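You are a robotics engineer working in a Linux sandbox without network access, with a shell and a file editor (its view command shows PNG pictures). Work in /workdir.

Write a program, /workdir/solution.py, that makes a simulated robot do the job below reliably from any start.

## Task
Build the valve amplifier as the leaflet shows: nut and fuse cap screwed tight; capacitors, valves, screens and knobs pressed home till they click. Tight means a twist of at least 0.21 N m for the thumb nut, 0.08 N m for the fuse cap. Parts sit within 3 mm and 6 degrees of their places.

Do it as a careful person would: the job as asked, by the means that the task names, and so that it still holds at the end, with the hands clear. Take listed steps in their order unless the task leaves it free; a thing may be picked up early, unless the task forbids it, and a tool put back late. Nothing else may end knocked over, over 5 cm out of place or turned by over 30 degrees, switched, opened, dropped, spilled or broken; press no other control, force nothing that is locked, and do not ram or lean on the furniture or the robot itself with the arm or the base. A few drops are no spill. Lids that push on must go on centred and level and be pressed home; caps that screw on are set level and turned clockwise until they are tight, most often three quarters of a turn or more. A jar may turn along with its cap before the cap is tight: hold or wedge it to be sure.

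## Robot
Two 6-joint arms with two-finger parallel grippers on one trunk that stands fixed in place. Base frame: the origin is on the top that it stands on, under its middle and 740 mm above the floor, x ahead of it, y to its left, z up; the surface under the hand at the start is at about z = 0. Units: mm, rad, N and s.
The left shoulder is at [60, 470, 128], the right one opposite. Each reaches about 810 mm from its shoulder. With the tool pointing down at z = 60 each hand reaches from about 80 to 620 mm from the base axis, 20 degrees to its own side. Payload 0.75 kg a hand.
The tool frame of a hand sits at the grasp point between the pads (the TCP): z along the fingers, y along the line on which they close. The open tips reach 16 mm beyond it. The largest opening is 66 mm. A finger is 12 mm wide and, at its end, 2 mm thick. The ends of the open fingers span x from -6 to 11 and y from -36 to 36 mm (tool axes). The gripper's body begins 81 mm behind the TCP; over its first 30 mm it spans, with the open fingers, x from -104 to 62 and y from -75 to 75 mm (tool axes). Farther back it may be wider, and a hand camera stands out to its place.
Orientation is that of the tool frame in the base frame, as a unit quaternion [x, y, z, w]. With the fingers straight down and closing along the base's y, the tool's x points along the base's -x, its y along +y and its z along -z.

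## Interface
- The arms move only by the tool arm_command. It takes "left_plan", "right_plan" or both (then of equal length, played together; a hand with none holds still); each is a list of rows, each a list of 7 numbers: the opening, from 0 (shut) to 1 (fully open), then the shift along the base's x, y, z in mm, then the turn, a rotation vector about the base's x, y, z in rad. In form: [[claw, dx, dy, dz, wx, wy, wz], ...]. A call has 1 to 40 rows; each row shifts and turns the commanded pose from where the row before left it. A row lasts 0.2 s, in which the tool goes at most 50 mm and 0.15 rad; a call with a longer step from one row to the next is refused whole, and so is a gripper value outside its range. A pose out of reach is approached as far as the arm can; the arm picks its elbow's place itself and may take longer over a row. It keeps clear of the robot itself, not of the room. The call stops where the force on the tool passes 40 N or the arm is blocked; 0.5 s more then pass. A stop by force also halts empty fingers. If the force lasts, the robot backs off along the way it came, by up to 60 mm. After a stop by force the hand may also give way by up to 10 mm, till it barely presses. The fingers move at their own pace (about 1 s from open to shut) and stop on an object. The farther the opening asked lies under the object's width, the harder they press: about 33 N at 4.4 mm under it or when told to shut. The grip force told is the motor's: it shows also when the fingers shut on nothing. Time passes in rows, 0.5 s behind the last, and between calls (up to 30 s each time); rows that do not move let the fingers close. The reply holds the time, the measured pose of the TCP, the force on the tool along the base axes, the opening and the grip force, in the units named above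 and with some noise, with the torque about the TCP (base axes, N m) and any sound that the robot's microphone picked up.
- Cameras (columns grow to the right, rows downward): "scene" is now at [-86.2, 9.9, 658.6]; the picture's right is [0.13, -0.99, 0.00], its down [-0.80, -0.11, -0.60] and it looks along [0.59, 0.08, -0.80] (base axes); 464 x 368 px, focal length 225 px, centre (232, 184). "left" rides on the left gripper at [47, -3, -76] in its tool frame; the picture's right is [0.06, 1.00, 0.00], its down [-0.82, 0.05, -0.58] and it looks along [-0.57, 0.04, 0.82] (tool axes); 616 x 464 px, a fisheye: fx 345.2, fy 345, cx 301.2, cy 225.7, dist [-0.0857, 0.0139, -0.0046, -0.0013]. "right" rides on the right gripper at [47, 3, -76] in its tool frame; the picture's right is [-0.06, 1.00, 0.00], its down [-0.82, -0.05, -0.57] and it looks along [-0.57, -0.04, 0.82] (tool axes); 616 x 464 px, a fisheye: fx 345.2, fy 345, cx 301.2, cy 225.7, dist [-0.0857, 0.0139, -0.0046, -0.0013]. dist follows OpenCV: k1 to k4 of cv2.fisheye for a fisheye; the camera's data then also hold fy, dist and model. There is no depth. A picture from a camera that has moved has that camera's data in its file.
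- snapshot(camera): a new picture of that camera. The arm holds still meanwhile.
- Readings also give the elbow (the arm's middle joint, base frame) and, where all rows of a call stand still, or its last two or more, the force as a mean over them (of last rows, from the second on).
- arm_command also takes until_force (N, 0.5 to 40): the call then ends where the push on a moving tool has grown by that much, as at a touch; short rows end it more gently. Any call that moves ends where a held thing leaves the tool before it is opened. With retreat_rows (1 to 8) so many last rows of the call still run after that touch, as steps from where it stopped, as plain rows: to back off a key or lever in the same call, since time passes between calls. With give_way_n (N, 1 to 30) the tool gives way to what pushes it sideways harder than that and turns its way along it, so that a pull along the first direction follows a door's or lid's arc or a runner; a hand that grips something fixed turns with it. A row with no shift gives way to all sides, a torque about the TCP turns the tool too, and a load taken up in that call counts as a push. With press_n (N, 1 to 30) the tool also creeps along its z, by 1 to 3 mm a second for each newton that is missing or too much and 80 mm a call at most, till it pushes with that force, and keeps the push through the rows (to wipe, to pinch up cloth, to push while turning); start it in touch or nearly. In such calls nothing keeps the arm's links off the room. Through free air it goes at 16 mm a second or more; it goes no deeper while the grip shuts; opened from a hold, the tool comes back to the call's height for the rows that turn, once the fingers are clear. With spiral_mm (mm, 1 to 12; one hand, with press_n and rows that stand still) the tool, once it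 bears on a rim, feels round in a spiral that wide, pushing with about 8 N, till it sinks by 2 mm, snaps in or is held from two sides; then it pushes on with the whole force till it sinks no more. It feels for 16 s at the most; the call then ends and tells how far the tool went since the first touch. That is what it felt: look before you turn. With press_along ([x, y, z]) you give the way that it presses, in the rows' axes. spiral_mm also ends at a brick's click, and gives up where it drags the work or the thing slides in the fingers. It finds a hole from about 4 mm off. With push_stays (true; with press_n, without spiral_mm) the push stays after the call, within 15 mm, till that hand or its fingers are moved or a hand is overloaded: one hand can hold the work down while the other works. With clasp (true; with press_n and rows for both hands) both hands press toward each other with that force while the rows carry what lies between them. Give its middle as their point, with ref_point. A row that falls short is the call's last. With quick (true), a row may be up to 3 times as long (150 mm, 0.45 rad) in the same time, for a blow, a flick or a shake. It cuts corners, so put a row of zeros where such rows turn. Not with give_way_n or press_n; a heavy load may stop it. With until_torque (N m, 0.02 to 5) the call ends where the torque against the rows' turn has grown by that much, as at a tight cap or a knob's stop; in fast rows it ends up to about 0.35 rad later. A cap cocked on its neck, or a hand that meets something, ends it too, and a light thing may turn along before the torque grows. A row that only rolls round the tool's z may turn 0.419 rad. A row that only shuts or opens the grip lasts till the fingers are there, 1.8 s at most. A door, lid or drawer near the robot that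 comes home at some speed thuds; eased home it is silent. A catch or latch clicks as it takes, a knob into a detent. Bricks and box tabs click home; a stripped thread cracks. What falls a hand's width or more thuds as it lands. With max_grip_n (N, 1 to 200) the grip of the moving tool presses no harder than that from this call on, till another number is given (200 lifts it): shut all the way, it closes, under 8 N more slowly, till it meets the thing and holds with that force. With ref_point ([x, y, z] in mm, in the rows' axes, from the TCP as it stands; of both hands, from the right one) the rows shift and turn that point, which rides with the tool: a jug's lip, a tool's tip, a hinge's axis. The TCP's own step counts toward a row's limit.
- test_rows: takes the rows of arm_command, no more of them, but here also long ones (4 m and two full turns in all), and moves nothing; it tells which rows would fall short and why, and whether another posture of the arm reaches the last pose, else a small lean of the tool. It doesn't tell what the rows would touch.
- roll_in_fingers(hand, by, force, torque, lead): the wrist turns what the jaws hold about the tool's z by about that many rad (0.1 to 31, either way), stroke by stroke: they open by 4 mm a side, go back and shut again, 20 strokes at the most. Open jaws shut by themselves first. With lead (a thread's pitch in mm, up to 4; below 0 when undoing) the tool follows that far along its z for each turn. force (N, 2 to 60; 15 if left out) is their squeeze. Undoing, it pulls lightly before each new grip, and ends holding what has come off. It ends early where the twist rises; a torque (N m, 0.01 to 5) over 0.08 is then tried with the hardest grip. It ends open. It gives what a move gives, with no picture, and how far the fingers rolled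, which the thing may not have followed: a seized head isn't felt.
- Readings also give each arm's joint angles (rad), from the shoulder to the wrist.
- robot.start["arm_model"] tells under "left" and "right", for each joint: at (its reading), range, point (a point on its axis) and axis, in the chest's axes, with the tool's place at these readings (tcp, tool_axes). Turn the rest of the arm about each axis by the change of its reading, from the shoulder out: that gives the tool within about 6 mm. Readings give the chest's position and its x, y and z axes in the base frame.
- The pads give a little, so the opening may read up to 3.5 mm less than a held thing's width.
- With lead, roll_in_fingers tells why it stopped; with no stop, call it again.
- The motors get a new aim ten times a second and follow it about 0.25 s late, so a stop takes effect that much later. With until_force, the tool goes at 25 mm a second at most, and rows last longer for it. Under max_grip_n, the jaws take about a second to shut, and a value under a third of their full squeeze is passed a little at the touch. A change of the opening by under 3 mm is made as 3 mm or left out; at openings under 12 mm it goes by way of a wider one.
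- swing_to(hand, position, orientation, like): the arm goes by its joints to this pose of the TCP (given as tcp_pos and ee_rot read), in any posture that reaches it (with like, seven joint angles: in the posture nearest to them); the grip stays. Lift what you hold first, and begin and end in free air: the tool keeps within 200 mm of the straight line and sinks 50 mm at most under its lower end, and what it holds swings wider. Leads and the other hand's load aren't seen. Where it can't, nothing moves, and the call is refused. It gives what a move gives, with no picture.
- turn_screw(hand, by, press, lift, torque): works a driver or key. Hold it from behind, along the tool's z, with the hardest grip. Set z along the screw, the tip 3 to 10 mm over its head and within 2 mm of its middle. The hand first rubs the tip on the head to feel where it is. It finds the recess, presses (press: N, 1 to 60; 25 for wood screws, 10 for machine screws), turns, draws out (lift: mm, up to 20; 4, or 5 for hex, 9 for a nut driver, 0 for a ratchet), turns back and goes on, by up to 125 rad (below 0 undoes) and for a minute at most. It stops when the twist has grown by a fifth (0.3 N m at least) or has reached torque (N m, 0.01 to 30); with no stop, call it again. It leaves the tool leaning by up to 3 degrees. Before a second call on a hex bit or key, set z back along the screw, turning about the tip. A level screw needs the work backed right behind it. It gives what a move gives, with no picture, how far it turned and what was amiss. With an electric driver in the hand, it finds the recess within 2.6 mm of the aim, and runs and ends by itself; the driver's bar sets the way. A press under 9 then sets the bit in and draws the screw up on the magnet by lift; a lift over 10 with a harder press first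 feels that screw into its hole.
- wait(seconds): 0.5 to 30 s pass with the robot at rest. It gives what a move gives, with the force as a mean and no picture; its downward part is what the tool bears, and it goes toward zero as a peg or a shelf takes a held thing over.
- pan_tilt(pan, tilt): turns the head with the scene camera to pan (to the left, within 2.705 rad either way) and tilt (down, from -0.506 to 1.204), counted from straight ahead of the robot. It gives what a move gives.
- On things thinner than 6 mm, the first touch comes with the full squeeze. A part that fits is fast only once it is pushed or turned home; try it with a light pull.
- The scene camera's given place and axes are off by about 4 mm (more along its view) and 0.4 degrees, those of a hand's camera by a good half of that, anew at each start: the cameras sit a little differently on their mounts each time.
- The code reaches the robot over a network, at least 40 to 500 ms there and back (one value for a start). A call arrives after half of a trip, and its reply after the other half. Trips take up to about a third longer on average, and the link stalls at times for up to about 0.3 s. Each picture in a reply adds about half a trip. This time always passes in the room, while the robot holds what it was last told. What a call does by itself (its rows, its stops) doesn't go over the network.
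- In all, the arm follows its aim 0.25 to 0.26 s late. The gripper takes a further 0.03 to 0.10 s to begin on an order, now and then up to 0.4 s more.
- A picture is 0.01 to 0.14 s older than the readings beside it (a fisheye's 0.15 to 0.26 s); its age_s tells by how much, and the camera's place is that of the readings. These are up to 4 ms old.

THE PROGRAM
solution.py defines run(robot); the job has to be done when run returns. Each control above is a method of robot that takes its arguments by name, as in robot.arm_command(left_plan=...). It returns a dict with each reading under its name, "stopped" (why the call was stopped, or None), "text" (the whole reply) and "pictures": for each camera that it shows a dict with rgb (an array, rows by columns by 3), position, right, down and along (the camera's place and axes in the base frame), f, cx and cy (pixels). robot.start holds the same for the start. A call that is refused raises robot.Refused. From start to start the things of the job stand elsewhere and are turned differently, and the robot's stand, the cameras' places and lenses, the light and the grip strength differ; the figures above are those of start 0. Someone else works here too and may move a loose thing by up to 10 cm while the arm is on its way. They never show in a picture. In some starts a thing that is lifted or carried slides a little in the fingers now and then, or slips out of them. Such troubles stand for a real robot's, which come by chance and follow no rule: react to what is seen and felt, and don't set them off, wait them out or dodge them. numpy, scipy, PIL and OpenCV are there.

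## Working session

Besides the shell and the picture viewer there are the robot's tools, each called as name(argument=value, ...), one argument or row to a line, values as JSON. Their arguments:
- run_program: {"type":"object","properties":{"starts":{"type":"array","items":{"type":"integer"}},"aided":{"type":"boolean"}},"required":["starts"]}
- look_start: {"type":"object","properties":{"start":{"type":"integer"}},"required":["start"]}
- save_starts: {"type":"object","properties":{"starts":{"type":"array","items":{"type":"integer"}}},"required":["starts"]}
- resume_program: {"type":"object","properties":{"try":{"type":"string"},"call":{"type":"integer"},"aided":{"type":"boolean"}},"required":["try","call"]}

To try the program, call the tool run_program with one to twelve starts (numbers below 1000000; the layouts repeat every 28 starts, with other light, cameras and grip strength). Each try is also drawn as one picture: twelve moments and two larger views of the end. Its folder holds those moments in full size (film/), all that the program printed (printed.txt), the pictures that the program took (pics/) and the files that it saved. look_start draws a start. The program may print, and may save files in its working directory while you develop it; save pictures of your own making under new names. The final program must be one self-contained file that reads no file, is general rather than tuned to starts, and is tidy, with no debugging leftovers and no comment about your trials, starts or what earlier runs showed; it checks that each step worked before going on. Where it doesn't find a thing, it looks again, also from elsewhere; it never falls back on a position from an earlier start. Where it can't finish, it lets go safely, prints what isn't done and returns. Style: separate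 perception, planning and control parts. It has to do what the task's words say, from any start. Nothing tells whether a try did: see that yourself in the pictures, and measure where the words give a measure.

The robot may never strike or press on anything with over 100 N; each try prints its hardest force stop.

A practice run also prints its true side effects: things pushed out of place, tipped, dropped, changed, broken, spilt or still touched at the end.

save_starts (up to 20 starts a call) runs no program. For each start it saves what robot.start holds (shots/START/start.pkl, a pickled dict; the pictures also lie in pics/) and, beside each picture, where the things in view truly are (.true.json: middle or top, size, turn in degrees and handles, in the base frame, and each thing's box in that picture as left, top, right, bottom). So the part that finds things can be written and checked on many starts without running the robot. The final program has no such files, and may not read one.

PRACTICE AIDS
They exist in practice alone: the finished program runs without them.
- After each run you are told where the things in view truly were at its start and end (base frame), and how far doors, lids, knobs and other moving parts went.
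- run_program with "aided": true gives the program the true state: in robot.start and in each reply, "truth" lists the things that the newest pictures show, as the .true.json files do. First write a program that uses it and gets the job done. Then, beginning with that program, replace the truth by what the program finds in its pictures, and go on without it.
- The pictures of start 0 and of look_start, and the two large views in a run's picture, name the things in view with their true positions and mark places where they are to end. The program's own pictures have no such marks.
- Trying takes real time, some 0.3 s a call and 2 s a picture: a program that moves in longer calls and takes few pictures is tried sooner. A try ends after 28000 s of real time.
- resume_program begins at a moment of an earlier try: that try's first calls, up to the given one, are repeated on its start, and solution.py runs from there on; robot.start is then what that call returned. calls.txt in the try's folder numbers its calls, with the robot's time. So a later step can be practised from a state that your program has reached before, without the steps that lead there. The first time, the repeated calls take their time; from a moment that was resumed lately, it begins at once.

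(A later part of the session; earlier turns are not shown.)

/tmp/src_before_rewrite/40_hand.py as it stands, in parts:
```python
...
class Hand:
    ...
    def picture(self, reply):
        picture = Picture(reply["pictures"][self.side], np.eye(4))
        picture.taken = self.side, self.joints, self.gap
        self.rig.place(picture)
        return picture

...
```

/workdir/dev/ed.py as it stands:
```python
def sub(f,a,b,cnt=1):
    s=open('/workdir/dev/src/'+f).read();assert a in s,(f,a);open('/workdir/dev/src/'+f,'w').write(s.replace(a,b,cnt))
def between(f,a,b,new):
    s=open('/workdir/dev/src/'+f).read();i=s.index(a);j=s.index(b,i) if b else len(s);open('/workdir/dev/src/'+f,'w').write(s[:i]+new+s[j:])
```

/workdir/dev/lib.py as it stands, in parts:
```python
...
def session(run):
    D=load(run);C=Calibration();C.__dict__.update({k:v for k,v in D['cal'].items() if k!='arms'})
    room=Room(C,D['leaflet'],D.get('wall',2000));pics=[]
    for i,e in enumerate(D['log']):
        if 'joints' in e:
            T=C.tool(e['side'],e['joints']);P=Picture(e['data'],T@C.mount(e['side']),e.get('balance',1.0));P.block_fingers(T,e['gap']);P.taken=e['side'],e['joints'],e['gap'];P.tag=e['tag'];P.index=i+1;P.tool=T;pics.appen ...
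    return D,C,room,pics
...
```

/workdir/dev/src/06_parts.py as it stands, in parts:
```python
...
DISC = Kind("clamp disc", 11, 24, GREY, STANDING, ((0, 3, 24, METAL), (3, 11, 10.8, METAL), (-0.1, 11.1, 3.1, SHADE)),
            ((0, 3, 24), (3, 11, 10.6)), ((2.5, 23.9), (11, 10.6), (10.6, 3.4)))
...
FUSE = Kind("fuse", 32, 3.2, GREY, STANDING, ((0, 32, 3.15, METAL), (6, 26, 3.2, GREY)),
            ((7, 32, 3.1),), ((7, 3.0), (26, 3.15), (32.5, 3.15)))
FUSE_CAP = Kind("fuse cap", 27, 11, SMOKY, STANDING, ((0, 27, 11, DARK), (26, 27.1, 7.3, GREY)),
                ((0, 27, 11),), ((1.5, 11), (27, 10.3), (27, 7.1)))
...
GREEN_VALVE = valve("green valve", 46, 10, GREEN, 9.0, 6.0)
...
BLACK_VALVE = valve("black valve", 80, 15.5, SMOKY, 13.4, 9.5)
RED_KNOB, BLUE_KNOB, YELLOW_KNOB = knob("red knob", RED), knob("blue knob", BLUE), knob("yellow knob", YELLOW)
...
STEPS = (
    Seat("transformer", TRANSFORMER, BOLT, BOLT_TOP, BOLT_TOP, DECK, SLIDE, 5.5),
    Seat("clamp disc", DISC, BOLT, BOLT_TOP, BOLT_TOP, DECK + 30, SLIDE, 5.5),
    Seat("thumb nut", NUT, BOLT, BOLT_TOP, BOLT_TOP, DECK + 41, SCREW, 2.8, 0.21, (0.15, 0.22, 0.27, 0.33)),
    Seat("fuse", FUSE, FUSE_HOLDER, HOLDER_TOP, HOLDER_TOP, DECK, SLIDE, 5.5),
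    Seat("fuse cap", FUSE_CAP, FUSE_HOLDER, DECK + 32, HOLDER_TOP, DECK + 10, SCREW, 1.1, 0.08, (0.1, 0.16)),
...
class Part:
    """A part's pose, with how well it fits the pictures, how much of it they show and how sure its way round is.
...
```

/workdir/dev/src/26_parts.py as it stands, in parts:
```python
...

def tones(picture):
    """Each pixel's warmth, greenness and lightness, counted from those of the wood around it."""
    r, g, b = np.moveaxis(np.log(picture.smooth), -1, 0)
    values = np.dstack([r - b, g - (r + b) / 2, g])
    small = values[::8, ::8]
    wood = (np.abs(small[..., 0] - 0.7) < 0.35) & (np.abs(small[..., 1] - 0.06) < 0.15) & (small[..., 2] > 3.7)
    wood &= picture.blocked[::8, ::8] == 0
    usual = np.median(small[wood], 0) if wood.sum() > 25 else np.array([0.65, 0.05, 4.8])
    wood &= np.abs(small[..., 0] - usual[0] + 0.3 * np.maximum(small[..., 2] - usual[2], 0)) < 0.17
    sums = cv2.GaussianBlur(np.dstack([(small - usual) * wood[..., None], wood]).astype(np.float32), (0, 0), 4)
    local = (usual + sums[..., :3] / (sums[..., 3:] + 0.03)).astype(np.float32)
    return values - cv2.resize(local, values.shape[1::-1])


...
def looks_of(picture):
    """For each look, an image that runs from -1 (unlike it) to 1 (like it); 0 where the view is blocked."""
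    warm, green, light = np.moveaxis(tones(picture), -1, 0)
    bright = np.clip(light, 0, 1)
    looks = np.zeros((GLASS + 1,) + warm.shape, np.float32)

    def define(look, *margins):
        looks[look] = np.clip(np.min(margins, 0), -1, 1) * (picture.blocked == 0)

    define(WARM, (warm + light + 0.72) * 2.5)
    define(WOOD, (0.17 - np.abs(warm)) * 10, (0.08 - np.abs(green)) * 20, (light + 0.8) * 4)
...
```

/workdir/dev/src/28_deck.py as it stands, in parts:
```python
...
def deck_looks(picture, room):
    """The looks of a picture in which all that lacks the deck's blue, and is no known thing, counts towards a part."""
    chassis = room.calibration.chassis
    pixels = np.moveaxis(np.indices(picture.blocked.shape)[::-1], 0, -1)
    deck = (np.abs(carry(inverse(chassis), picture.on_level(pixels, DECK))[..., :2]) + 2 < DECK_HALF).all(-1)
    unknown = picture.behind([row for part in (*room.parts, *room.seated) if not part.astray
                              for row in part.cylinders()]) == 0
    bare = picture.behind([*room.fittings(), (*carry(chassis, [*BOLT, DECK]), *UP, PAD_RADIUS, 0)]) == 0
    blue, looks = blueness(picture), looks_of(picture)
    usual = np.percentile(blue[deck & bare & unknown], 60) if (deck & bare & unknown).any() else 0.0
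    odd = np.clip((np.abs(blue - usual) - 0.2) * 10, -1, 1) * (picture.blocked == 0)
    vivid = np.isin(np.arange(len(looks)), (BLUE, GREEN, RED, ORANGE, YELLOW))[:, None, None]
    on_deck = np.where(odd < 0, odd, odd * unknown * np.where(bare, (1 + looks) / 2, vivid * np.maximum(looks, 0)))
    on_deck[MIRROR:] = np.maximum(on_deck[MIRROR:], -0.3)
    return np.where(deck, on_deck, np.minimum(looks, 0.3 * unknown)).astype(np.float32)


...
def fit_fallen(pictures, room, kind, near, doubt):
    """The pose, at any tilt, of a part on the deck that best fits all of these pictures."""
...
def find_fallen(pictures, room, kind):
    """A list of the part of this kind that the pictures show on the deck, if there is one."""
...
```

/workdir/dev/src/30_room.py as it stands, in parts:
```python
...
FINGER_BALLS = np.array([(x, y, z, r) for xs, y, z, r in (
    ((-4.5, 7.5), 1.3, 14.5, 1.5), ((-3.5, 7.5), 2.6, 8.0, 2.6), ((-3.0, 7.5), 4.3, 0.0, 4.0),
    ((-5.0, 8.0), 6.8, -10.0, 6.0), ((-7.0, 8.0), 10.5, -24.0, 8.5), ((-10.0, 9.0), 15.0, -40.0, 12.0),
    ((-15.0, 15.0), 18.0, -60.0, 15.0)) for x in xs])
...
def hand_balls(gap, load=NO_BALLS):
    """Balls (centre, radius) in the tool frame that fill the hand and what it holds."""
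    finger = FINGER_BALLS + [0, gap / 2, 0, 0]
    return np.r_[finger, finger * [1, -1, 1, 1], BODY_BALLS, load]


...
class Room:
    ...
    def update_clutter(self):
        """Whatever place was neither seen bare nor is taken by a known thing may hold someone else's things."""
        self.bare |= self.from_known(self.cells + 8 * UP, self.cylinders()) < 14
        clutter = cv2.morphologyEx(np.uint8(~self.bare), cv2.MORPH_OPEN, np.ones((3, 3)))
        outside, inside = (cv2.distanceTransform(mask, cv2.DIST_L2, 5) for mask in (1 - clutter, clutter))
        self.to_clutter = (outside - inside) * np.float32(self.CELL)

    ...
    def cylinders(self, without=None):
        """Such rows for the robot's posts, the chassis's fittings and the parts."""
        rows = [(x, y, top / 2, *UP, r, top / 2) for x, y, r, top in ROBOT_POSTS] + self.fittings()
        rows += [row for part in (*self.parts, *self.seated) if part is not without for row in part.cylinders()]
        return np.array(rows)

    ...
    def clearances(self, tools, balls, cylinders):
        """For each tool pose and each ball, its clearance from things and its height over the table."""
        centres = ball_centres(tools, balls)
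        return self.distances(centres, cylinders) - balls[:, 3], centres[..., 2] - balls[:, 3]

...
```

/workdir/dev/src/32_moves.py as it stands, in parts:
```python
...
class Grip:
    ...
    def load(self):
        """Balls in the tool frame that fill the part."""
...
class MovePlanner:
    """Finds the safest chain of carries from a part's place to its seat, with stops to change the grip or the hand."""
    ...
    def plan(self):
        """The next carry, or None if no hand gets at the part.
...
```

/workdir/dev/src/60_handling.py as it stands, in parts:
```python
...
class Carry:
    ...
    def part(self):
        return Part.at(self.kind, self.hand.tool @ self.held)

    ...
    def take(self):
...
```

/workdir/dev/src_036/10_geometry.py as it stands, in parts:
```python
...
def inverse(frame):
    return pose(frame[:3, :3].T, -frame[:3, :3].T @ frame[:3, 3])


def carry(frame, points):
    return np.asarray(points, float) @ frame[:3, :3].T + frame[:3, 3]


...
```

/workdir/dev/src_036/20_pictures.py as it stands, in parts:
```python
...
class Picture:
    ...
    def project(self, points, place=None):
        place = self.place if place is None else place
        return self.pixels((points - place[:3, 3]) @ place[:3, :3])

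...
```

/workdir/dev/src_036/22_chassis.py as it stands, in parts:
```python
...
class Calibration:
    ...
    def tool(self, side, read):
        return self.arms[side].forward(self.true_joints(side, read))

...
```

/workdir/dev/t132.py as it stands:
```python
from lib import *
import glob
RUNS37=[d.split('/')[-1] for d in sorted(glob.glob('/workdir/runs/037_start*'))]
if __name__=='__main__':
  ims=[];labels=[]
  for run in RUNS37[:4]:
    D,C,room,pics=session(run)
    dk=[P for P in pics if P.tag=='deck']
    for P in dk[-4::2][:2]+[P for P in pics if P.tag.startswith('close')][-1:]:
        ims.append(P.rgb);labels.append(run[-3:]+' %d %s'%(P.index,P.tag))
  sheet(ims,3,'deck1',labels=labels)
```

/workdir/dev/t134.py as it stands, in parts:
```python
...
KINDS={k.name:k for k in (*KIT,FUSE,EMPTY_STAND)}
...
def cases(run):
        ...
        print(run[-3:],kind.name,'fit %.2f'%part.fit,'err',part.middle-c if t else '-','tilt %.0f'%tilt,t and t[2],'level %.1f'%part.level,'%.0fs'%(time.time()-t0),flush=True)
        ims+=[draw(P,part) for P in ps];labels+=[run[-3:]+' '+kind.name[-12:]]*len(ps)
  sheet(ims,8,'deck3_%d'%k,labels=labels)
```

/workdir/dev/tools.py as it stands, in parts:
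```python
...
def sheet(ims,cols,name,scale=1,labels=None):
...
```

View /workdir/v/deck3_0.png

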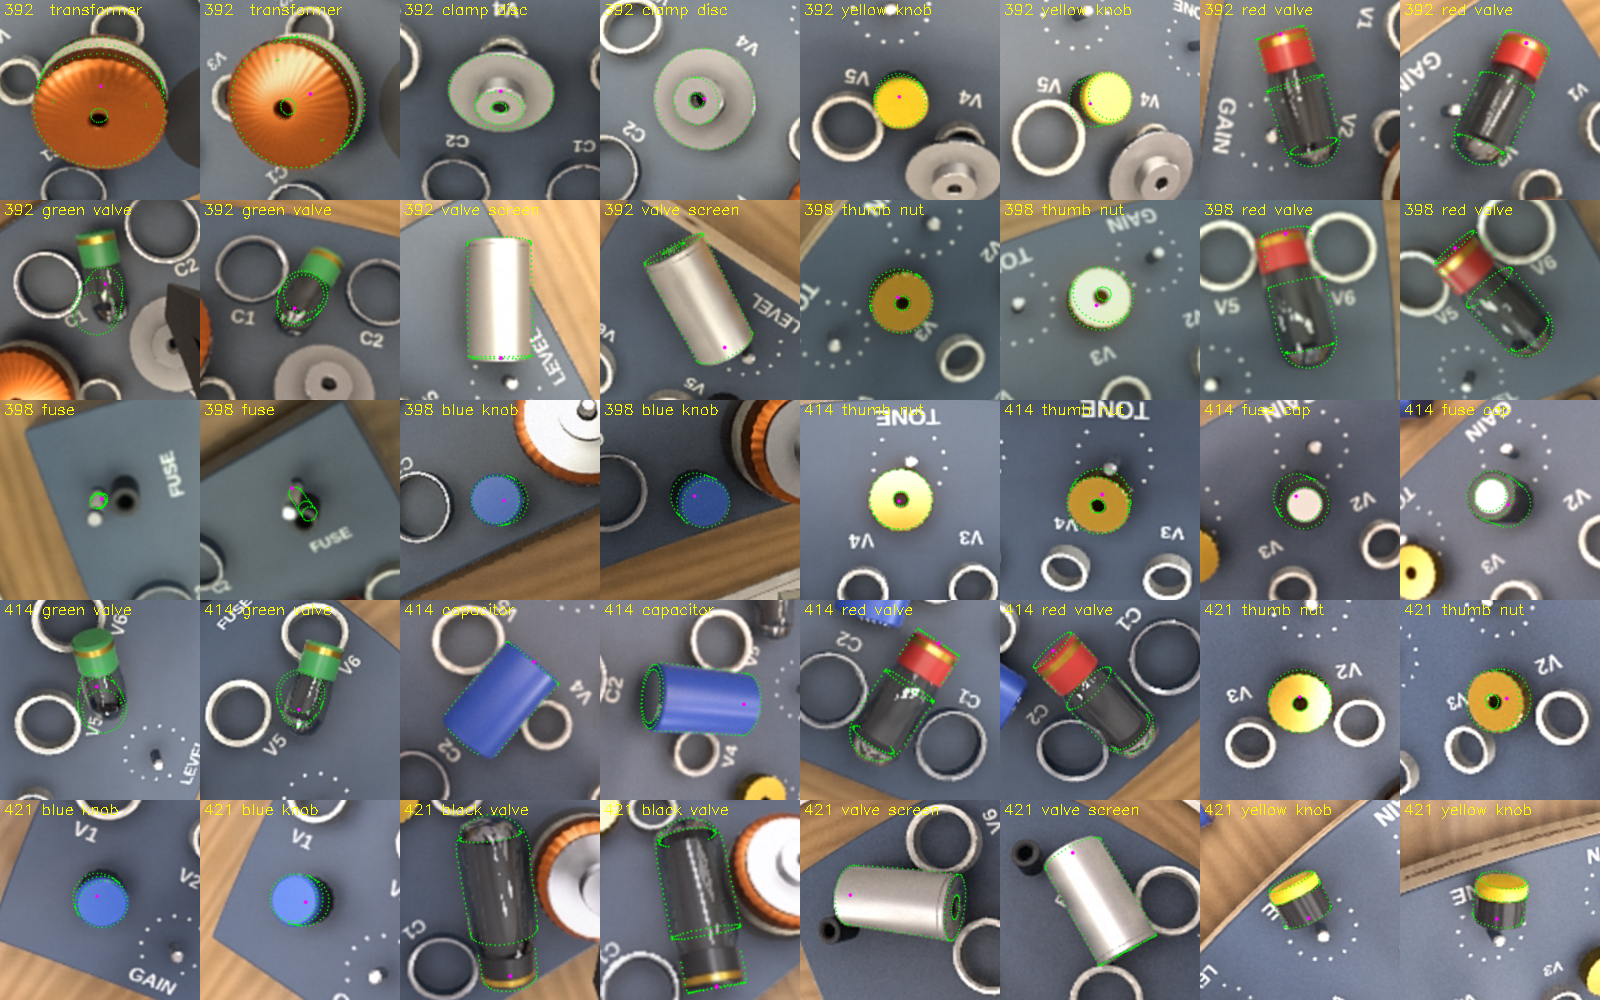

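View /workdir/v/deck3_1.png

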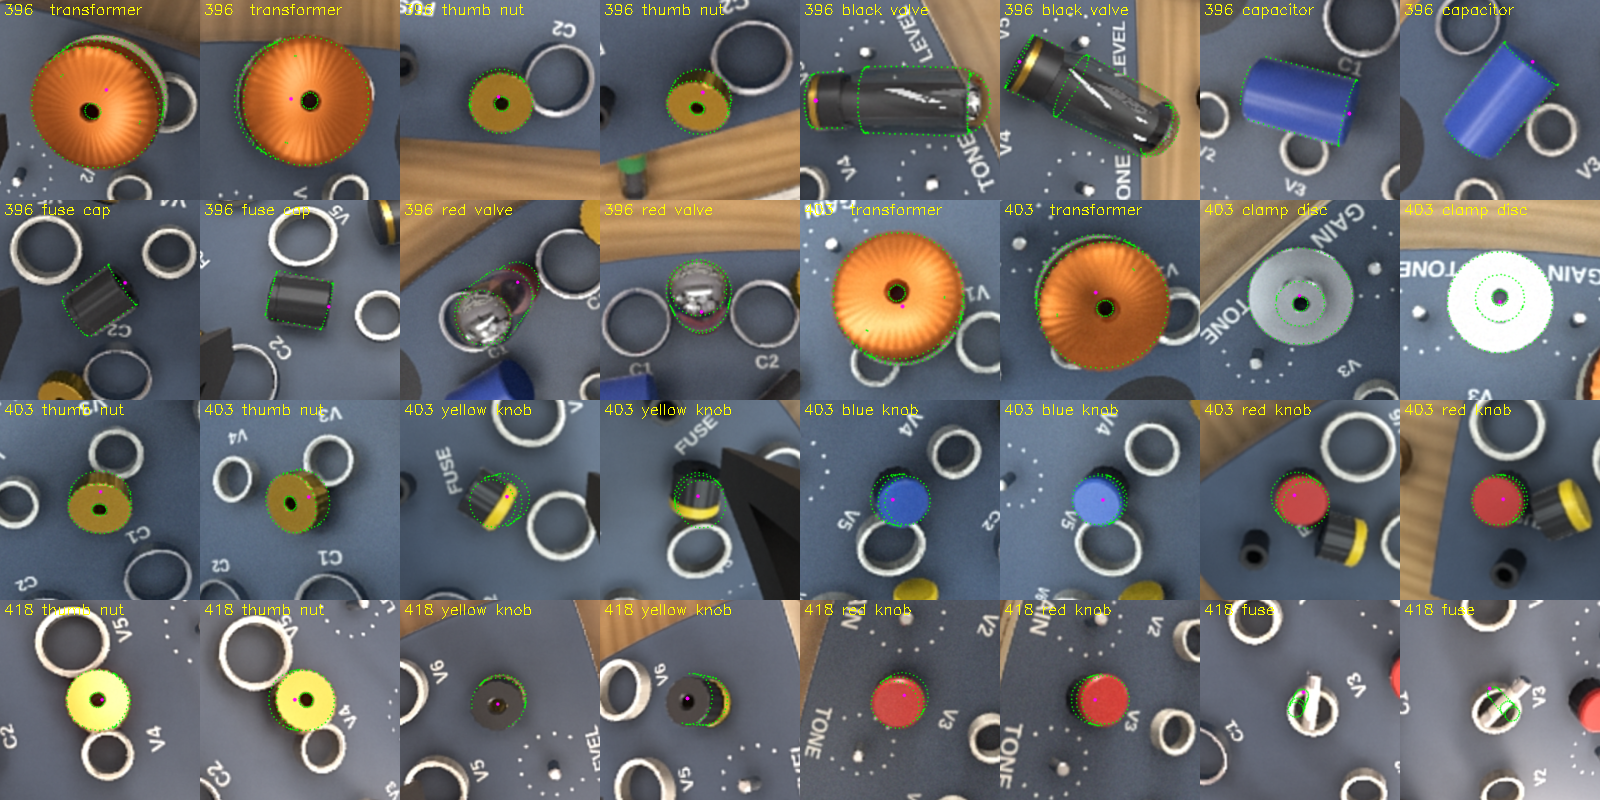

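```bash
cd /workdir/dev; cat > e_tmp.py <<'EOF'
from ed import *
between('28_deck.py','    blue, looks = blueness','    vivid =','''    looks, usual = looks_of(picture), deck & bare & unknown
    values = tones(picture)
    warm, green, light = np.moveaxis(values - (np.median(values[usual], 0) if usual.any() else 0), -1, 0)
    odd = np.max([(np.abs(warm) - 0.14) * 12, (np.abs(green) - 0.06) * 20, light * 4 - 2, -light * 4 - 3.2], 0)
    odd = np.clip(odd, -1, 1) * (picture.blocked == 0)
''')
EOF
python3 e_tmp.py; cat > t135.py <<'EOF'
from t134 import *
ims=[]
for run in RUNS37:
    for room,kind,ps,decks,c,t in cases(run):
        if c[2]<35 or kind not in (GREEN_VALVE,FUSE_CAP,YELLOW_KNOB,DISC,BLACK_VALVE,FUSE): continue
        P=ps[-1];L=deck_looks(P,room);x,y=P.project(c);s=int(50*P.focal[0]/np.linalg.norm(P.eye-c))
        for im in (P.rgb,np.uint8(np.clip(128+250*L[PLAIN],0,255))[...,None].repeat(3,2)): ims.append(cv2.resize(cv2.getRectSubPix(im,(2*s,2*s),(float(x),float(y))),(160,160)))
sheet(ims,10,'deck4')
EOF
OMP_NUM_THREADS=1 python3 t135.py
```

```text
(no output)
```

View /workdir/v/deck4.png

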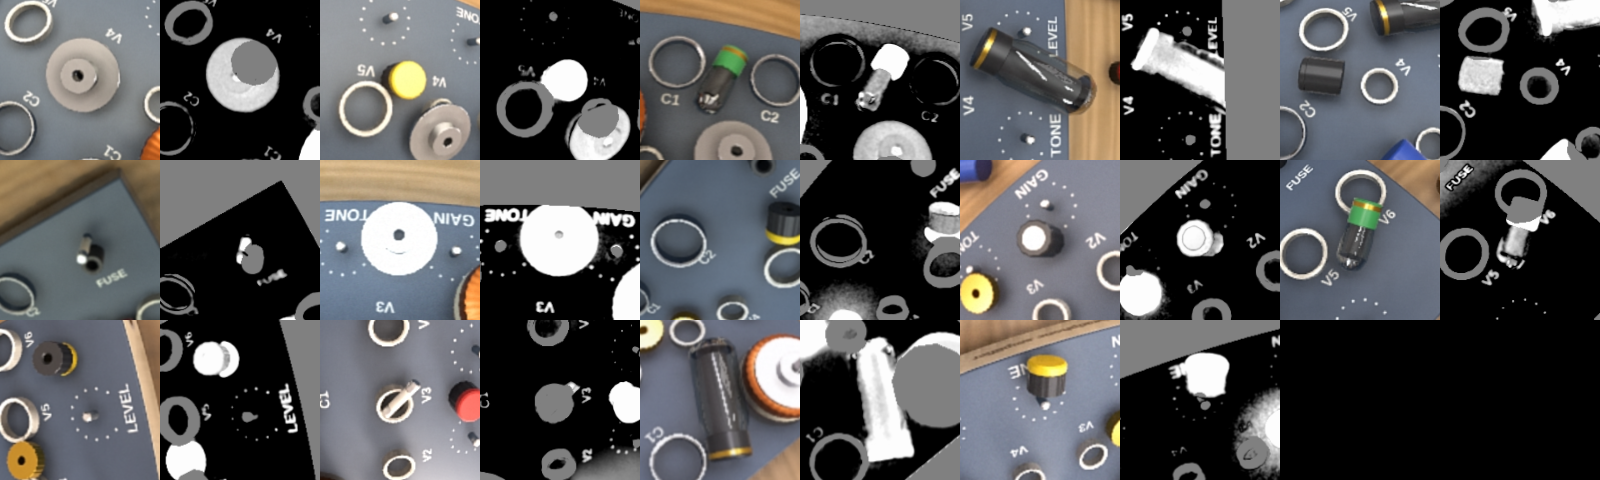

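```bash
cd /workdir/dev; cat > e_tmp.py <<'EOF'
from ed import *
sub('26_parts.py','''def tones(picture):
    """Each pixel's warmth, greenness and lightness, counted from those of the wood around it."""
    r, g, b = np.moveaxis(np.log(picture.smooth), -1, 0)
    values = np.dstack([r - b, g - (r + b) / 2, g])
    small = values[::8, ::8]
''','''def tones(picture):
    """Each pixel's warmth, greenness and lightness."""
    r, g, b = np.moveaxis(np.log(picture.smooth), -1, 0)
    return np.dstack([r - b, g - (r + b) / 2, g])


def against_wood(picture):
    """Each pixel's tones, counted from those of the wood around it."""
    values = tones(picture)
    small = values[::8, ::8]
''')
sub('26_parts.py','warm, green, light = np.moveaxis(tones(picture), -1, 0)','warm, green, light = np.moveaxis(against_wood(picture), -1, 0)')
sub('28_deck.py','    on_deck[MIRROR:] = np.maximum(on_deck[MIRROR:], -0.3)\n','    on_deck[MIRROR:] = np.maximum(on_deck[MIRROR:], 0)\n')
sub('28_deck.py','(np.abs(warm) - 0.14) * 12','(np.abs(warm) - 0.13) * 14')
EOF
python3 e_tmp.py; cat >> t134.py <<'EOF'
EOF
python3 - <<'EOF'
s=open('/workdir/dev/t134.py').read()
s=s.replace("        ims+=[draw","""        t0=time.time();f=find_fallen(decks,room,kind);print('      search',[('%.2f'%p.fit,p.middle-part.middle,'%.0f deg'%math.degrees(math.acos(np.clip(p.axis@part.axis,-1,1)))) for p in f],'%.0fs'%(time.time()-t0),flush=True)
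        ims+=[draw""")
open('/workdir/dev/t134.py','w').write(s)
EOF
(OMP_NUM_THREADS=1 timeout 560 python3 t134.py 0 > o0.txt 2>&1 & OMP_NUM_THREADS=1 timeout 560 python3 t134.py 1 > o1.txt 2>&1; wait); cat o0.txt o1.txt | sed 's/array//' | paste - - | cut -c1-190
```

```text
392 ring transformer fit 0.75 err [-1.31 -0.9  -0.7 ] tilt 9 11 level 39.8 3s	      search [('0.85', ([-0.55, -0.19,  1.23]), '8 deg')] 15s
392 clamp disc fit 0.44 err [-2.46 -0.74  0.85] tilt 20 20 level 40.5 3s	      search [('0.39', ([ 1.75,  0.16, -0.7 ]), '3 deg')] 22s
392 yellow knob fit 0.90 err - tilt 7 None level 40.1 3s	      search [('1.05', ([ 0.79, -0.25, -0.18]), '1 deg')] 26s
392 red valve fit 0.48 err [-1.33 -0.49  0.15] tilt 90 90 level 40.1 3s	      search [('0.34', ([ 0.75, -0.52, -0.05]), '1 deg')] 25s
392 green valve fit 0.43 err [-1.26  0.2   0.67] tilt 92 88 level 40.0 3s	      search [('0.49', ([-0.27, -0.42,  0.19]), '1 deg')] 25s
392 valve screen fit 0.73 err [-0.89 -1.48  1.42] tilt 88 90 level 40.8 4s	      search [('0.61', ([ 0.86,  1.11, -1.1 ]), '179 deg')] 33s
398 thumb nut fit 0.77 err [-6.84  0.28  2.22] tilt 10 0 level 39.9 4s	      search [('0.78', ([ 1.98, -0.41,  0.88]), '15 deg')] 30s
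398 red valve fit 0.43 err [-4.77 -0.36  0.25] tilt 91 90 level 39.8 11s	      search [('0.51', ([-2.12,  1.03,  0.48]), '4 deg')] 30s
398 fuse fit 0.22 err [-6.25  0.53 -0.24] tilt 4 0 level 39.6 6s	      search [('0.53', ([ 12.46, 230.72, -11.03]), '87 deg')] 22s
398 blue knob fit 1.00 err - tilt 5 None level 41.1 5s	      search [('1.02', ([-0.94,  1.  , -0.98]), '2 deg')] 27s
414 thumb nut fit 0.75 err [ 3.05 -0.65  1.34] tilt 6 0 level 40.0 2s	      search [('0.79', ([-1.03,  0.31,  0.68]), '13 deg')] 30s
414 fuse cap fit 0.48 err - tilt 1 None level 39.8 4s	      search [('0.52', ([110.07, -69.09,  -0.38]), '101 deg')] 22s
414 green valve fit 0.43 err [ 2.98 -0.44  2.61] tilt 105 106 level 40.1 4s	      search [('0.38', ([79.73, 96.12, -4.12]), '66 deg')] 26s
414 capacitor fit 0.88 err [ 2.49 -0.37  1.64] tilt 97 92 level 40.1 4s	      search [('0.98', ([-0.32,  0.22, -0.73]), '3 deg')] 35s
414 red valve fit 0.50 err [ 1.56 -1.29  0.67] tilt 91 90 level 40.0 5s	      search [('0.51', ([0.24, 0.41, 0.58]), '1 deg')] 42s
421 thumb nut fit 0.77 err [-1.65 -1.13  1.18] tilt 5 0 level 40.0 8s	      search [('0.74', ([ 0.22,  1.  , -0.26]), '8 deg')] 23s
421 blue knob fit 0.99 err - tilt 2 None level 40.1 3s	      search [('0.83', ([-0.88,  0.12,  0.39]), '3 deg')] 29s
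421 black valve fit 0.58 err [-1.41 -1.52  0.83] tilt 88 90 level 40.1 7s	396 ring transformer fit 0.84 err [ 3.03 -4.17 -2.16] tilt 8 12 level 40.1 3s
      search [('0.69', ([-0.18,  0.26, -0.38]), '3 deg')] 15s	396 thumb nut fit 0.75 err [ 4.72 -4.07 -1.  ] tilt 4 15 level 40.0 2s
      search [('0.48', ([-1.48,  1.1 ,  2.97]), '18 deg')] 15s	396 black valve fit 0.52 err [ 1.17 -3.17  1.57] tilt 87 90 level 40.3 3s
      search [('0.50', ([ 0.88,  0.12, -1.99]), '2 deg')] 25s	396 capacitor fit 0.94 err [ 3.08 -4.35  1.92] tilt 95 90 level 40.0 3s
      search [('0.91', ([-0.78,  1.08, -1.62]), '4 deg')] 22s	396 fuse cap fit 0.71 err - tilt 83 None level 40.0 2s
      search [('0.75', ([-82.51,   9.77,   0.43]), '26 deg')] 15s	396 red valve fit 0.20 err [ 3.33 -3.93  0.26] tilt 1 0 level 40.1 2s
      search [('0.43', ([-126.52,  -33.55,  -17.2 ]), '89 deg')] 21s	403 ring transformer fit 0.83 err [-1.53 -0.48  0.64] tilt 12 169 level 40.1 2s
      search [('0.82', ([ 0.17, -0.61, -1.65]), '8 deg')] 20s	403 clamp disc fit 0.78 err [-2.04  0.24  0.79] tilt 3 0 level 39.9 6s
      search [('0.32', ([33.01, 58.87, 17.15]), '117 deg')] 37s	403 thumb nut fit 0.70 err [-1.59 -1.72  0.5 ] tilt 10 16 level 40.1 3s
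      search [('0.65', ([1.74, 0.24, 0.91]), '8 deg')] 31s	403 yellow knob fit 0.36 err - tilt 79 None level 40.2 8s
      search [('1.01', ([-0.57, -1.78,  0.55]), '7 deg')] 37s	403 blue knob fit 0.99 err - tilt 9 None level 40.1 4s
      search [('0.91', ([-0.09,  1.84,  1.75]), '4 deg')] 45s	403 red knob fit 1.00 err - tilt 5 None level 39.9 5s
      search [('1.07', ([-0.43,  2.16,  2.23]), '14 deg')] 28s	418 thumb nut fit 0.68 err [-1.85 -1.54 -0.18] tilt 8 15 level 40.0 2s
      search [('0.58', ([ 0.89, -0.02,  1.04]), '17 deg')] 22s	418 yellow knob fit 0.68 err - tilt 178 None level 40.1 2s
      search [('0.63', ([44.65, 62.04, -1.03]), '165 deg')] 32s	418 red knob fit 0.99 err - tilt 9 None level 40.0 3s
      search [('0.84', ([-0.3 ,  0.59, -0.57]), '10 deg')] 37s	418 fuse fit 0.03 err [-3.29  2.9  -4.04] tilt 76 71 level 40.1 7s
      search [('0.28', ([93.14, 97.7 ,  9.26]), '81 deg')] 33s	
```

```bash
cd /workdir/dev; cat > t136.py <<'EOF'
from t134 import *
k=int(sys.argv[1]);out=[]
for run in RUNS37[k::2]:
    for room,kind,ps,decks,c,t in cases(run):
        if c[2]<35: continue
        deck_looks.cache_clear();part=fit_fallen(ps,room,kind,c+[2,-2,0],12 if t else 25)
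        out.append((run,kind.name,part.foot,part.axis,ps[-1].index))
pickle.dump(out,open('fallen%d.pkl'%k,'wb'))
EOF
cat > t137.py <<'EOF'
from t134 import *
k=int(sys.argv[1]);last=None
for run,name,foot,axis,index in pickle.load(open('fallen%d.pkl'%k,'rb')):
    if run!=last: D,C,room,pics=session(run);room.bare=D['bare'];last=run
    e=D['log'][index-1];room.parts=[Part(KINDS[n],f,a) for n,f,a in e['parts'] if n!='blob'];room.filled=[s for s in STEPS if s.name in e['filled']]
    part=Part(KINDS[name],foot,axis,way_round=1.);room.parts.append(part);room.update_clutter();seat=[s for s in STEPS if s.kind is part.kind][0]
    t0=time.time();m=MovePlanner(room,part,seat,[]).plan()
    if m:
        fing=room.clearances(m.take.tool[None],hand_balls(m.take.opening)[:2*len(FINGER_BALLS)],room.cylinders(without=part))[0].min()
    print(run[-3:],name,'tilt %.0f'%math.degrees(math.acos(axis[2])),carry(inverse(C.chassis),part.middle).round(),m and (m.side,m.grip.slant,'cost %.0f'%m.cost,'open %d'%(m.take.opening-m.grip.width),'fing %.1f'%fing,m.stop.state),'%.0fs'%(time.time()-t0),flush=True)
EOF
(for k in 0 1; do (OMP_NUM_THREADS=1 python3 t136.py $k; OMP_NUM_THREADS=1 python3 t137.py $k) > o$k.txt 2>&1 & done; wait); cat o0.txt o1.txt
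```

```text
392 ring transformer tilt 10 [-60.  16.  60.] ('left', 10, 'cost 17', 'open 8', 'fing 4.4', 'standing') 1s
392 clamp disc tilt 19 [24.  8. 53.] ('left', 20, 'cost 17', 'open 16', 'fing 7.7', 'standing') 1s
392 yellow knob tilt 4 [ 57. -27.  51.] ('right', 0, 'cost 16', 'open 16', 'fing 3.8', 'standing') 2s
392 red valve tilt 92 [-89. -57.  54.] ('left', -61, 'cost 23', 'open 16', 'fing 0.9', 'standing') 1s
392 green valve tilt 92 [ 8. 53. 51.] ('left', 43, 'cost 28', 'open 16', 'fing 0.4', 'standing') 1s
392 valve screen tilt 92 [107. -81.  56.] ('right', -61, 'cost 28', 'open 16', 'fing 4.8', 'standing') 1s
398 thumb nut tilt 10 [-36. -56.  49.] ('left', 10, 'cost 16', 'open 16', 'fing 6.4', 'standing') 1s
398 red valve tilt 91 [110. -29.  53.] ('left', 50, 'cost 19', 'open 16', 'fing 3.9', 'standing') 1s
398 fuse tilt 3 [119.  75.  56.] ('right', 0, 'cost 16', 'open 16', 'fing 4.2', 'standing') 1s
398 blue knob tilt 5 [-58.  77.  52.] ('left', 20, 'cost 16', 'open 16', 'fing 4.6', 'standing') 1s
414 thumb nut tilt 7 [  5. -48.  49.] ('left', 10, 'cost 17', 'open 16', 'fing 5.9', 'standing') 1s
414 fuse cap tilt 4 [-53. -48.  54.] ('right', -10, 'cost 17', 'open 16', 'fing 4.6', 'standing') 1s
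414 green valve tilt 105 [110. -26.  56.] ('right', -61, 'cost 31', 'open 16', 'fing 1.3', 'standing') 2s
414 capacitor tilt 94 [48.  3. 56.] ('right', -61, 'cost 29', 'open 16', 'fing 0.6', 'standing') 2s
414 red valve tilt 93 [14. 53. 54.] ('left', -90, 'cost 47', 'open 6', 'fing -0.1', 'lying') 2s
421 thumb nut tilt 5 [-56. -24.  48.] ('left', 20, 'cost 17', 'open 16', 'fing 3.7', 'standing') 1s
421 blue knob tilt 5 [-116.  -55.   51.] ('right', 0, 'cost 16', 'open 16', 'fing 7.1', 'standing') 1s
421 black valve tilt 90 [-66.  45.  56.] None 2s
421 valve screen tilt 85 [116.  20.  57.] ('left', -61, 'cost 19', 'open 10', 'fing 3.6', 'standing') 1s
421 yellow knob tilt 83 [ -6. -87.  52.] ('right', 28, 'cost 23', 'open 16', 'fing 4.6', 'standing') 1s
396 ring transformer tilt 8 [-130.  -37.   59.] ('left', 0, 'cost 17', 'open 8', 'fing 9.3', 'standing') 2s
396 thumb nut tilt 8 [72. 74. 49.] ('right', -20, 'cost 18', 'open 16', 'fing 4.1', 'standing') 2s
396 black valve tilt 87 [ 42. -72.  58.] ('right', -61, 'cost 19', 'open 16', 'fing 9.0', 'standing') 2s
396 capacitor tilt 95 [-34.  18.  57.] ('left', -61, 'cost 34', 'open 6', 'fing -0.7', 'standing') 2s
396 fuse cap tilt 86 [53. 16. 52.] ('right', 43, 'cost 28', 'open 10', 'fing 1.0', 'standing') 1s
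396 red valve tilt 1 [13. 66. 71.] ('left', -10, 'cost 16', 'open 16', 'fing 21.8', 'standing') 2s
403 ring transformer tilt 12 [-98. -34.  61.] ('left', 20, 'cost 16', 'open 8', 'fing 4.3', 'standing') 1s
403 clamp disc tilt 2 [-35. -75.  46.] ('left', 20, 'cost 16', 'open 16', 'fing 5.7', 'standing') 1s
403 thumb nut tilt 9 [-12.  10.  49.] ('left', 0, 'cost 16', 'open 16', 'fing 4.9', 'standing') 1s
403 yellow knob tilt 84 [102.  24.  52.] ('right', 36, 'cost 19', 'open 16', 'fing 2.2', 'standing') 1s
403 blue knob tilt 7 [ 53. -19.  51.] ('left', 0, 'cost 15', 'open 16', 'fing 6.2', 'standing') 2s
403 red knob tilt 7 [128.  28.  51.] ('right', 10, 'cost 16', 'open 16', 'fing 9.0', 'standing') 1s
418 thumb nut tilt 14 [48. -9. 50.] ('left', 20, 'cost 17', 'open 16', 'fing 4.0', 'standing') 1s
418 yellow knob tilt 175 [112. -53.  51.] ('right', 128, 'cost 42', 'open 16', 'fing 0.6', 'lying') 2s
418 red knob tilt 8 [-33. -58.  52.] ('left', 10, 'cost 16', 'open 16', 'fing 8.1', 'standing') 1s
418 fuse tilt 68 [-23. -10.  49.] ('right', 43, 'cost 17', 'open 16', 'fing 6.2', 'standing') 1s
```

```bash
cd /workdir/dev; sed -n 135,390p src/60_handling.py
```

```text
    def goal(self, height, aside=(0, 0)):
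        """The tool pose that puts the part's foot at this height over its seat."""
        frame = self.seat.frame(self.chassis, height)
        return aligned(self.move.leave.tool, self.held, carry(frame, [*(self.aside + aside), 0]), frame[:3, 2])

    def look(self):
        """Sees how the part sits in the fingers and where the chassis is; tells whether that was made out."""
        picture = self.hand.look()
        self.held = fit_held(picture, self.hand.tool, self.kind, self.held if self.kind is FUSE else self.grasp)
        chassis = self.scout.chassis_seen(picture, self.part, 16)
        if chassis is not None:
            self.chassis = chassis
        return chassis is not None

    def hover(self):
        """Brings the part over its seat and looks; tells whether the chassis was made out."""
        hand, clear = self.hand, self.seat.clear
        height = max((h for h in (34, 28) if hand.arm.ease(self.goal(clear + h)) > -0.1), default=22)
        hand.come_over(self.goal(clear + height), 10)
        hand.correct(self.goal(clear + 16), rest=3)
        self.check_grip()
        return self.look()

    def peck(self, aside, depth):
        """Lowers the part lightly onto its seat, at most to this depth; tells whether it bears on something."""
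        hand, entry = self.hand, self.seat.entry
        hand.settle(self.goal(entry + 4.5, aside), 0.7, 2)
        hand.correct(self.goal(entry - 4.5, aside), 12)
        note('first', self.offset - UP * entry, hand.force)
        bears = hand.make_up(self.goal(entry - depth), 12)
        note('peck', self.offset - UP * entry, 57.3 * (self.part.axis @ self.chassis[:3, :3])[:2], hand.force, hand.gap, bears)
        self.check_grip()
        return bears

    def has_sunk(self, bears):
        """Whether the part has gone into its seat; where the arm's feel leaves a doubt, a picture decides."""
        if self.depth > self.seat.sunk / 2 and (bears or self.depth < 5.5):
            self.look()
            note('seen', self.offset - UP * self.seat.entry)
        return self.depth > self.seat.sunk and np.hypot(*self.offset[:2]) < 4

    def back_off(self, on_rim):
        """Lifts the part and looks again. Where it stood on the rim, that tells how deep it sits in the fingers."""
        if on_rim:
            note('RIM', self.depth)
            self.grasp = self.held = self.held @ pose(None, UP * np.clip(self.depth, -12, 9))
        self.hand.go(self.goal(self.seat.entry + 8), rest=3)
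        self.look()

    def feel_rim(self):
        """Stands the part on the rim beside its seat, on the side that leaves the fingers more room."""
        asides = np.outer([6, -6], self.hand.tool[:3, 1] @ self.chassis[:3, :2])
        tools = np.array([self.goal(self.seat.entry, aside) for aside in asides])
        free = self.room.least_clearance(tools, hand_balls(self.hand.gap), self.room.cylinders())
        bears = self.peck(asides[free.argmax()], 10.5)
        self.back_off(bears and np.hypot(*self.offset[:2]) > 4)

    def enter(self, pecks):
        """Tries to get the part into its seat by light pecks; tells whether it went in.

        A picture tells little of how deep a valve's glass sits in the fingers, so a valve first feels for the rim.
        """
        hand, seat = self.hand, self.seat
        if seat.clear > seat.entry:
            hand.settle(self.goal(seat.clear + 6), 1.2, 3)
            hand.correct(self.goal(seat.entry + 9), 40, until_force=20)
            note('over', self.offset - UP * seat.entry, hand.force)
            if self.depth < -18:
                return False
        if self.kind.upright:
            self.feel_rim()
        for aside in pecks:
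            bears = self.peck(aside, 7.5)
            if self.has_sunk(bears):
                return True
            self.back_off(bears and self.depth < -1.5)
        return False

    def slides_down(self):
        """Lowers the part that has gone into its seat as far as it slides; tells whether that is all the way."""
        hand, seat = self.hand, self.seat
        for push in (0, 6):
            hand.go(self.goal(seat.home - 2), 25, push=push)
            hand.make_up(self.goal(seat.home + 1), 25)
            note('down', self.offset - UP * seat.home, hand.force, hand.gap)
            if np.hypot(*self.offset[:2]) > 5:
                break
            if self.offset[2] < seat.home + 4.5:
                return True
        return False

    def insert(self):
        for pecks in self.PECK_ROUNDS:
            self.aside = np.zeros(2)
            if not self.hover():
                self.scout.find_chassis_again(self.hand, self.kind, self.held)
                self.chassis = self.room.calibration.chassis
                self.hover()
            if self.enter(pecks):
                self.aside = self.offset[:2]
                if self.seat.way == SCREW or self.slides_down():
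                    return
            self.hand.go(self.goal(self.seat.clear + 8), 30, 0)
            self.hand.rise(17)
        raise Trouble(f"the {self.kind.name} does not go into its place")

    def check_fuse(self):
        self.hand.send(self.hand.still(2))
        if holder_is_empty(self.hand.look(), self.seat.frame(self.chassis, HOLDER_TOP)):
            self.in_seat = False
            raise Trouble("the fuse is not in its holder")

    def deliver(self):
        """Puts the part in its seat and makes it fast; one that does not click is booked as standing loose there."""
        self.insert()
        self.in_seat = True
        if self.seat.way == SCREW:
            self.screw_tight()
        elif self.seat.way == SLIDE:
            self.let_go(self.move.leave.opening)
            if self.kind is FUSE:
                self.check_fuse()
        elif not self.press_home():
            frame = self.seat.frame(self.chassis, self.seat.home)
            self.room.parts.append(Part(self.kind, frame[:3, 3], frame[:3, 2], seat=self.seat))
            return
        self.hand.send(self.hand.still(2))  # note
        note('picture', self.hand.look() and 'after')
        self.room.filled.append(self.seat)

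    def push(self, place, forces):
        """Pushes down at a tool pose, ever harder, till the part snaps in or the fingers slide; then eases off."""
        hand, heights = self.hand, []

        def level():
            return shifted(place, UP * (hand.tool[2, 3] - place[2, 3]))

        for force in forces:
            slid = heights and heights[-1] < max(min(heights[0], place[2, 3] + 1) - 2.5, place[2, 3] - 8)
            if self.rig.latched or hand.force[2] > 29 or slid:
                break
            hand.go(level(), 25, 3, force)
            heights.append(hand.tool[2, 3])
            note('push', force, step_between(place, hand.tool)[:3], hand.force, hand.gap)
        hand.go(level())

    def press_on_top(self, stance):
        """Presses on the part's top with the tips of the fingers."""
        hand, seat = self.hand, self.seat
        top = carry(seat.frame(self.chassis, seat.home + self.kind.height), [*self.aside, 0])
        on_top = pose(stance[:3, :3], top - stance[:3, :3] @ self.TIP_MIDDLE)
        hand.open_to(max(self.kind.radius, 12))
        hand.settle(shifted(on_top, 10 * UP), 1, 3)
        hand.correct(shifted(on_top, -2 * UP), 15)
        note('down', step_between(on_top, hand.tool)[:3], hand.force, hand.gap)
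        self.push(on_top, (14, 20, 26, 32))

    def press_home(self):
        """Presses as hard as the fingers hold the part, then if need be on its top; tells whether it clicked."""
        home = self.goal(self.seat.home)
        with suppress(Trouble):
            self.push(home, (8, 14, 20, 26))
        self.let_go(self.move.leave.opening)
        if not self.rig.latched:
            note('ON TOP')
            with suppress(Trouble):
                self.press_on_top(home)
            self.hand.rise(30)
        return self.rig.latched

    def resists(self, end):
        """Whether the part stands up to its torque, tried in slow turns."""
        reached = 0.0
        for torque in self.seat.trials:
            before = self.hand.posture[5]  # note
            if self.hand.roll_to(end) < 0.05 or not self.hand.twist(0.22, 0.02, torque):
                note('slow', torque, 'passed')
                break
            note('slow', torque, 'by %.3f' % abs(self.hand.posture[5] - before), self.hand.force, self.offset, self.hand.gap)
            reached = torque
        return reached > self.seat.torque

    def stroke(self, end):
        """Bears on the part and turns it till the last joint is near this angle; tells whether it got tight before."""
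        hand = self.hand
        hand.go(shifted(hand.tool, -UP), push=5)
        for _ in range(4):
            met = self.centred and hand.roll_to(end) > 0.3 and hand.twist(hand.roll_to(end) - 0.25, 0.13, 0.1)
            note('rolled', bool(met), hand.force, self.offset, hand.gap)
            if not (met and self.centred):
                break
            if self.resists(end):
                return self.centred
        return False

    def seen_on_thread(self, height):
        """The frame of the part that sits at about this height on its thread, as the hand's camera sees it."""
        picture, frame = self.hand.look(), self.seat.frame(self.chassis, height)
        chassis = self.scout.chassis_seen(picture, Part.at(self.kind, frame), 16)
        if chassis is not None:
            self.chassis, frame = chassis, self.seat.frame(chassis, height)
        seen = fit_edges(picture, self.kind, frame, np.diag([1.2, 1.2, 0.5, 0, 0, 0])[:3], frame[:3, 3])
        note('centre', seen[:3, 3] - frame[:3, 3], 'from hand', seen[:3, 3] - self.part.foot)
        return seen

    def regrip(self, start, height):
        """Opens, rolls the wrist back and grips the part anew, a little deeper; tells whether it is in the fingers.

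        Fingers that have strayed from the part's middle are lifted clear of it before they roll.
        """
        hand, grip = self.hand, self.move.grip
        lift = 0 if self.centred else self.kind.height + 12
        note('lift', lift)
        hand.relax()
        hand.open_to(grip.width + 12)
        if lift:
            hand.rise(lift, 40.0)
        hand.send(hand.roll_rows(hand.roll_to(start)) + hand.still(3))
        frame = self.seen_on_thread(height)
        stance = aligned(hand.tool, shifted(inverse(grip.tool), self.DEEPER), frame[:3, 3], frame[:3, 2])
        with suppress(Trouble):
            if lift:
                hand.settle(shifted(stance, UP * lift), 1.8, 4)
                hand.correct(stance, 30, until_force=20)
            hand.settle(stance, 1.2, 2.5)
            hand.settle(stance, 2, 3.5)
            hand.shut()
        self.held = inverse(hand.tool) @ frame
        note('regrip', hand.gap, self.held[:3, 3])
        return self.gripped

    def screw_tight(self):
        hand, seat = self.hand, self.seat
        start, end = free_roll(self.room, hand.arm, hand.tool)
        needed, turned = 2 * math.pi * (seat.entry - LEAD_IN - seat.home) / PITCH, 0.0
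        note('roll range', float(start), float(end))
        for _ in range(30):
            before, tight = hand.posture[5], False
            with suppress(Trouble):
                tight = self.stroke(end)
            turned += abs(hand.posture[5] - before)
            note('turned', float(turned), bool(tight))
            if tight and (turned > 0.7 * needed or self.offset[2] < seat.home + 1.2):
                note('TIGHT', float(turned))
                hand.relax()
                return self.let_go(self.move.leave.opening)
            if turned > 2 * needed:
                break
            height = seat.home + max(needed - turned, 0) * PITCH / (2 * math.pi)
            if not any(self.regrip(start, height) for _ in range(3)):
                self.in_seat = False
                raise Trouble(f"the {self.kind.name} has come off its thread")
        raise Trouble(f"the {self.kind.name} does not get tight")
```

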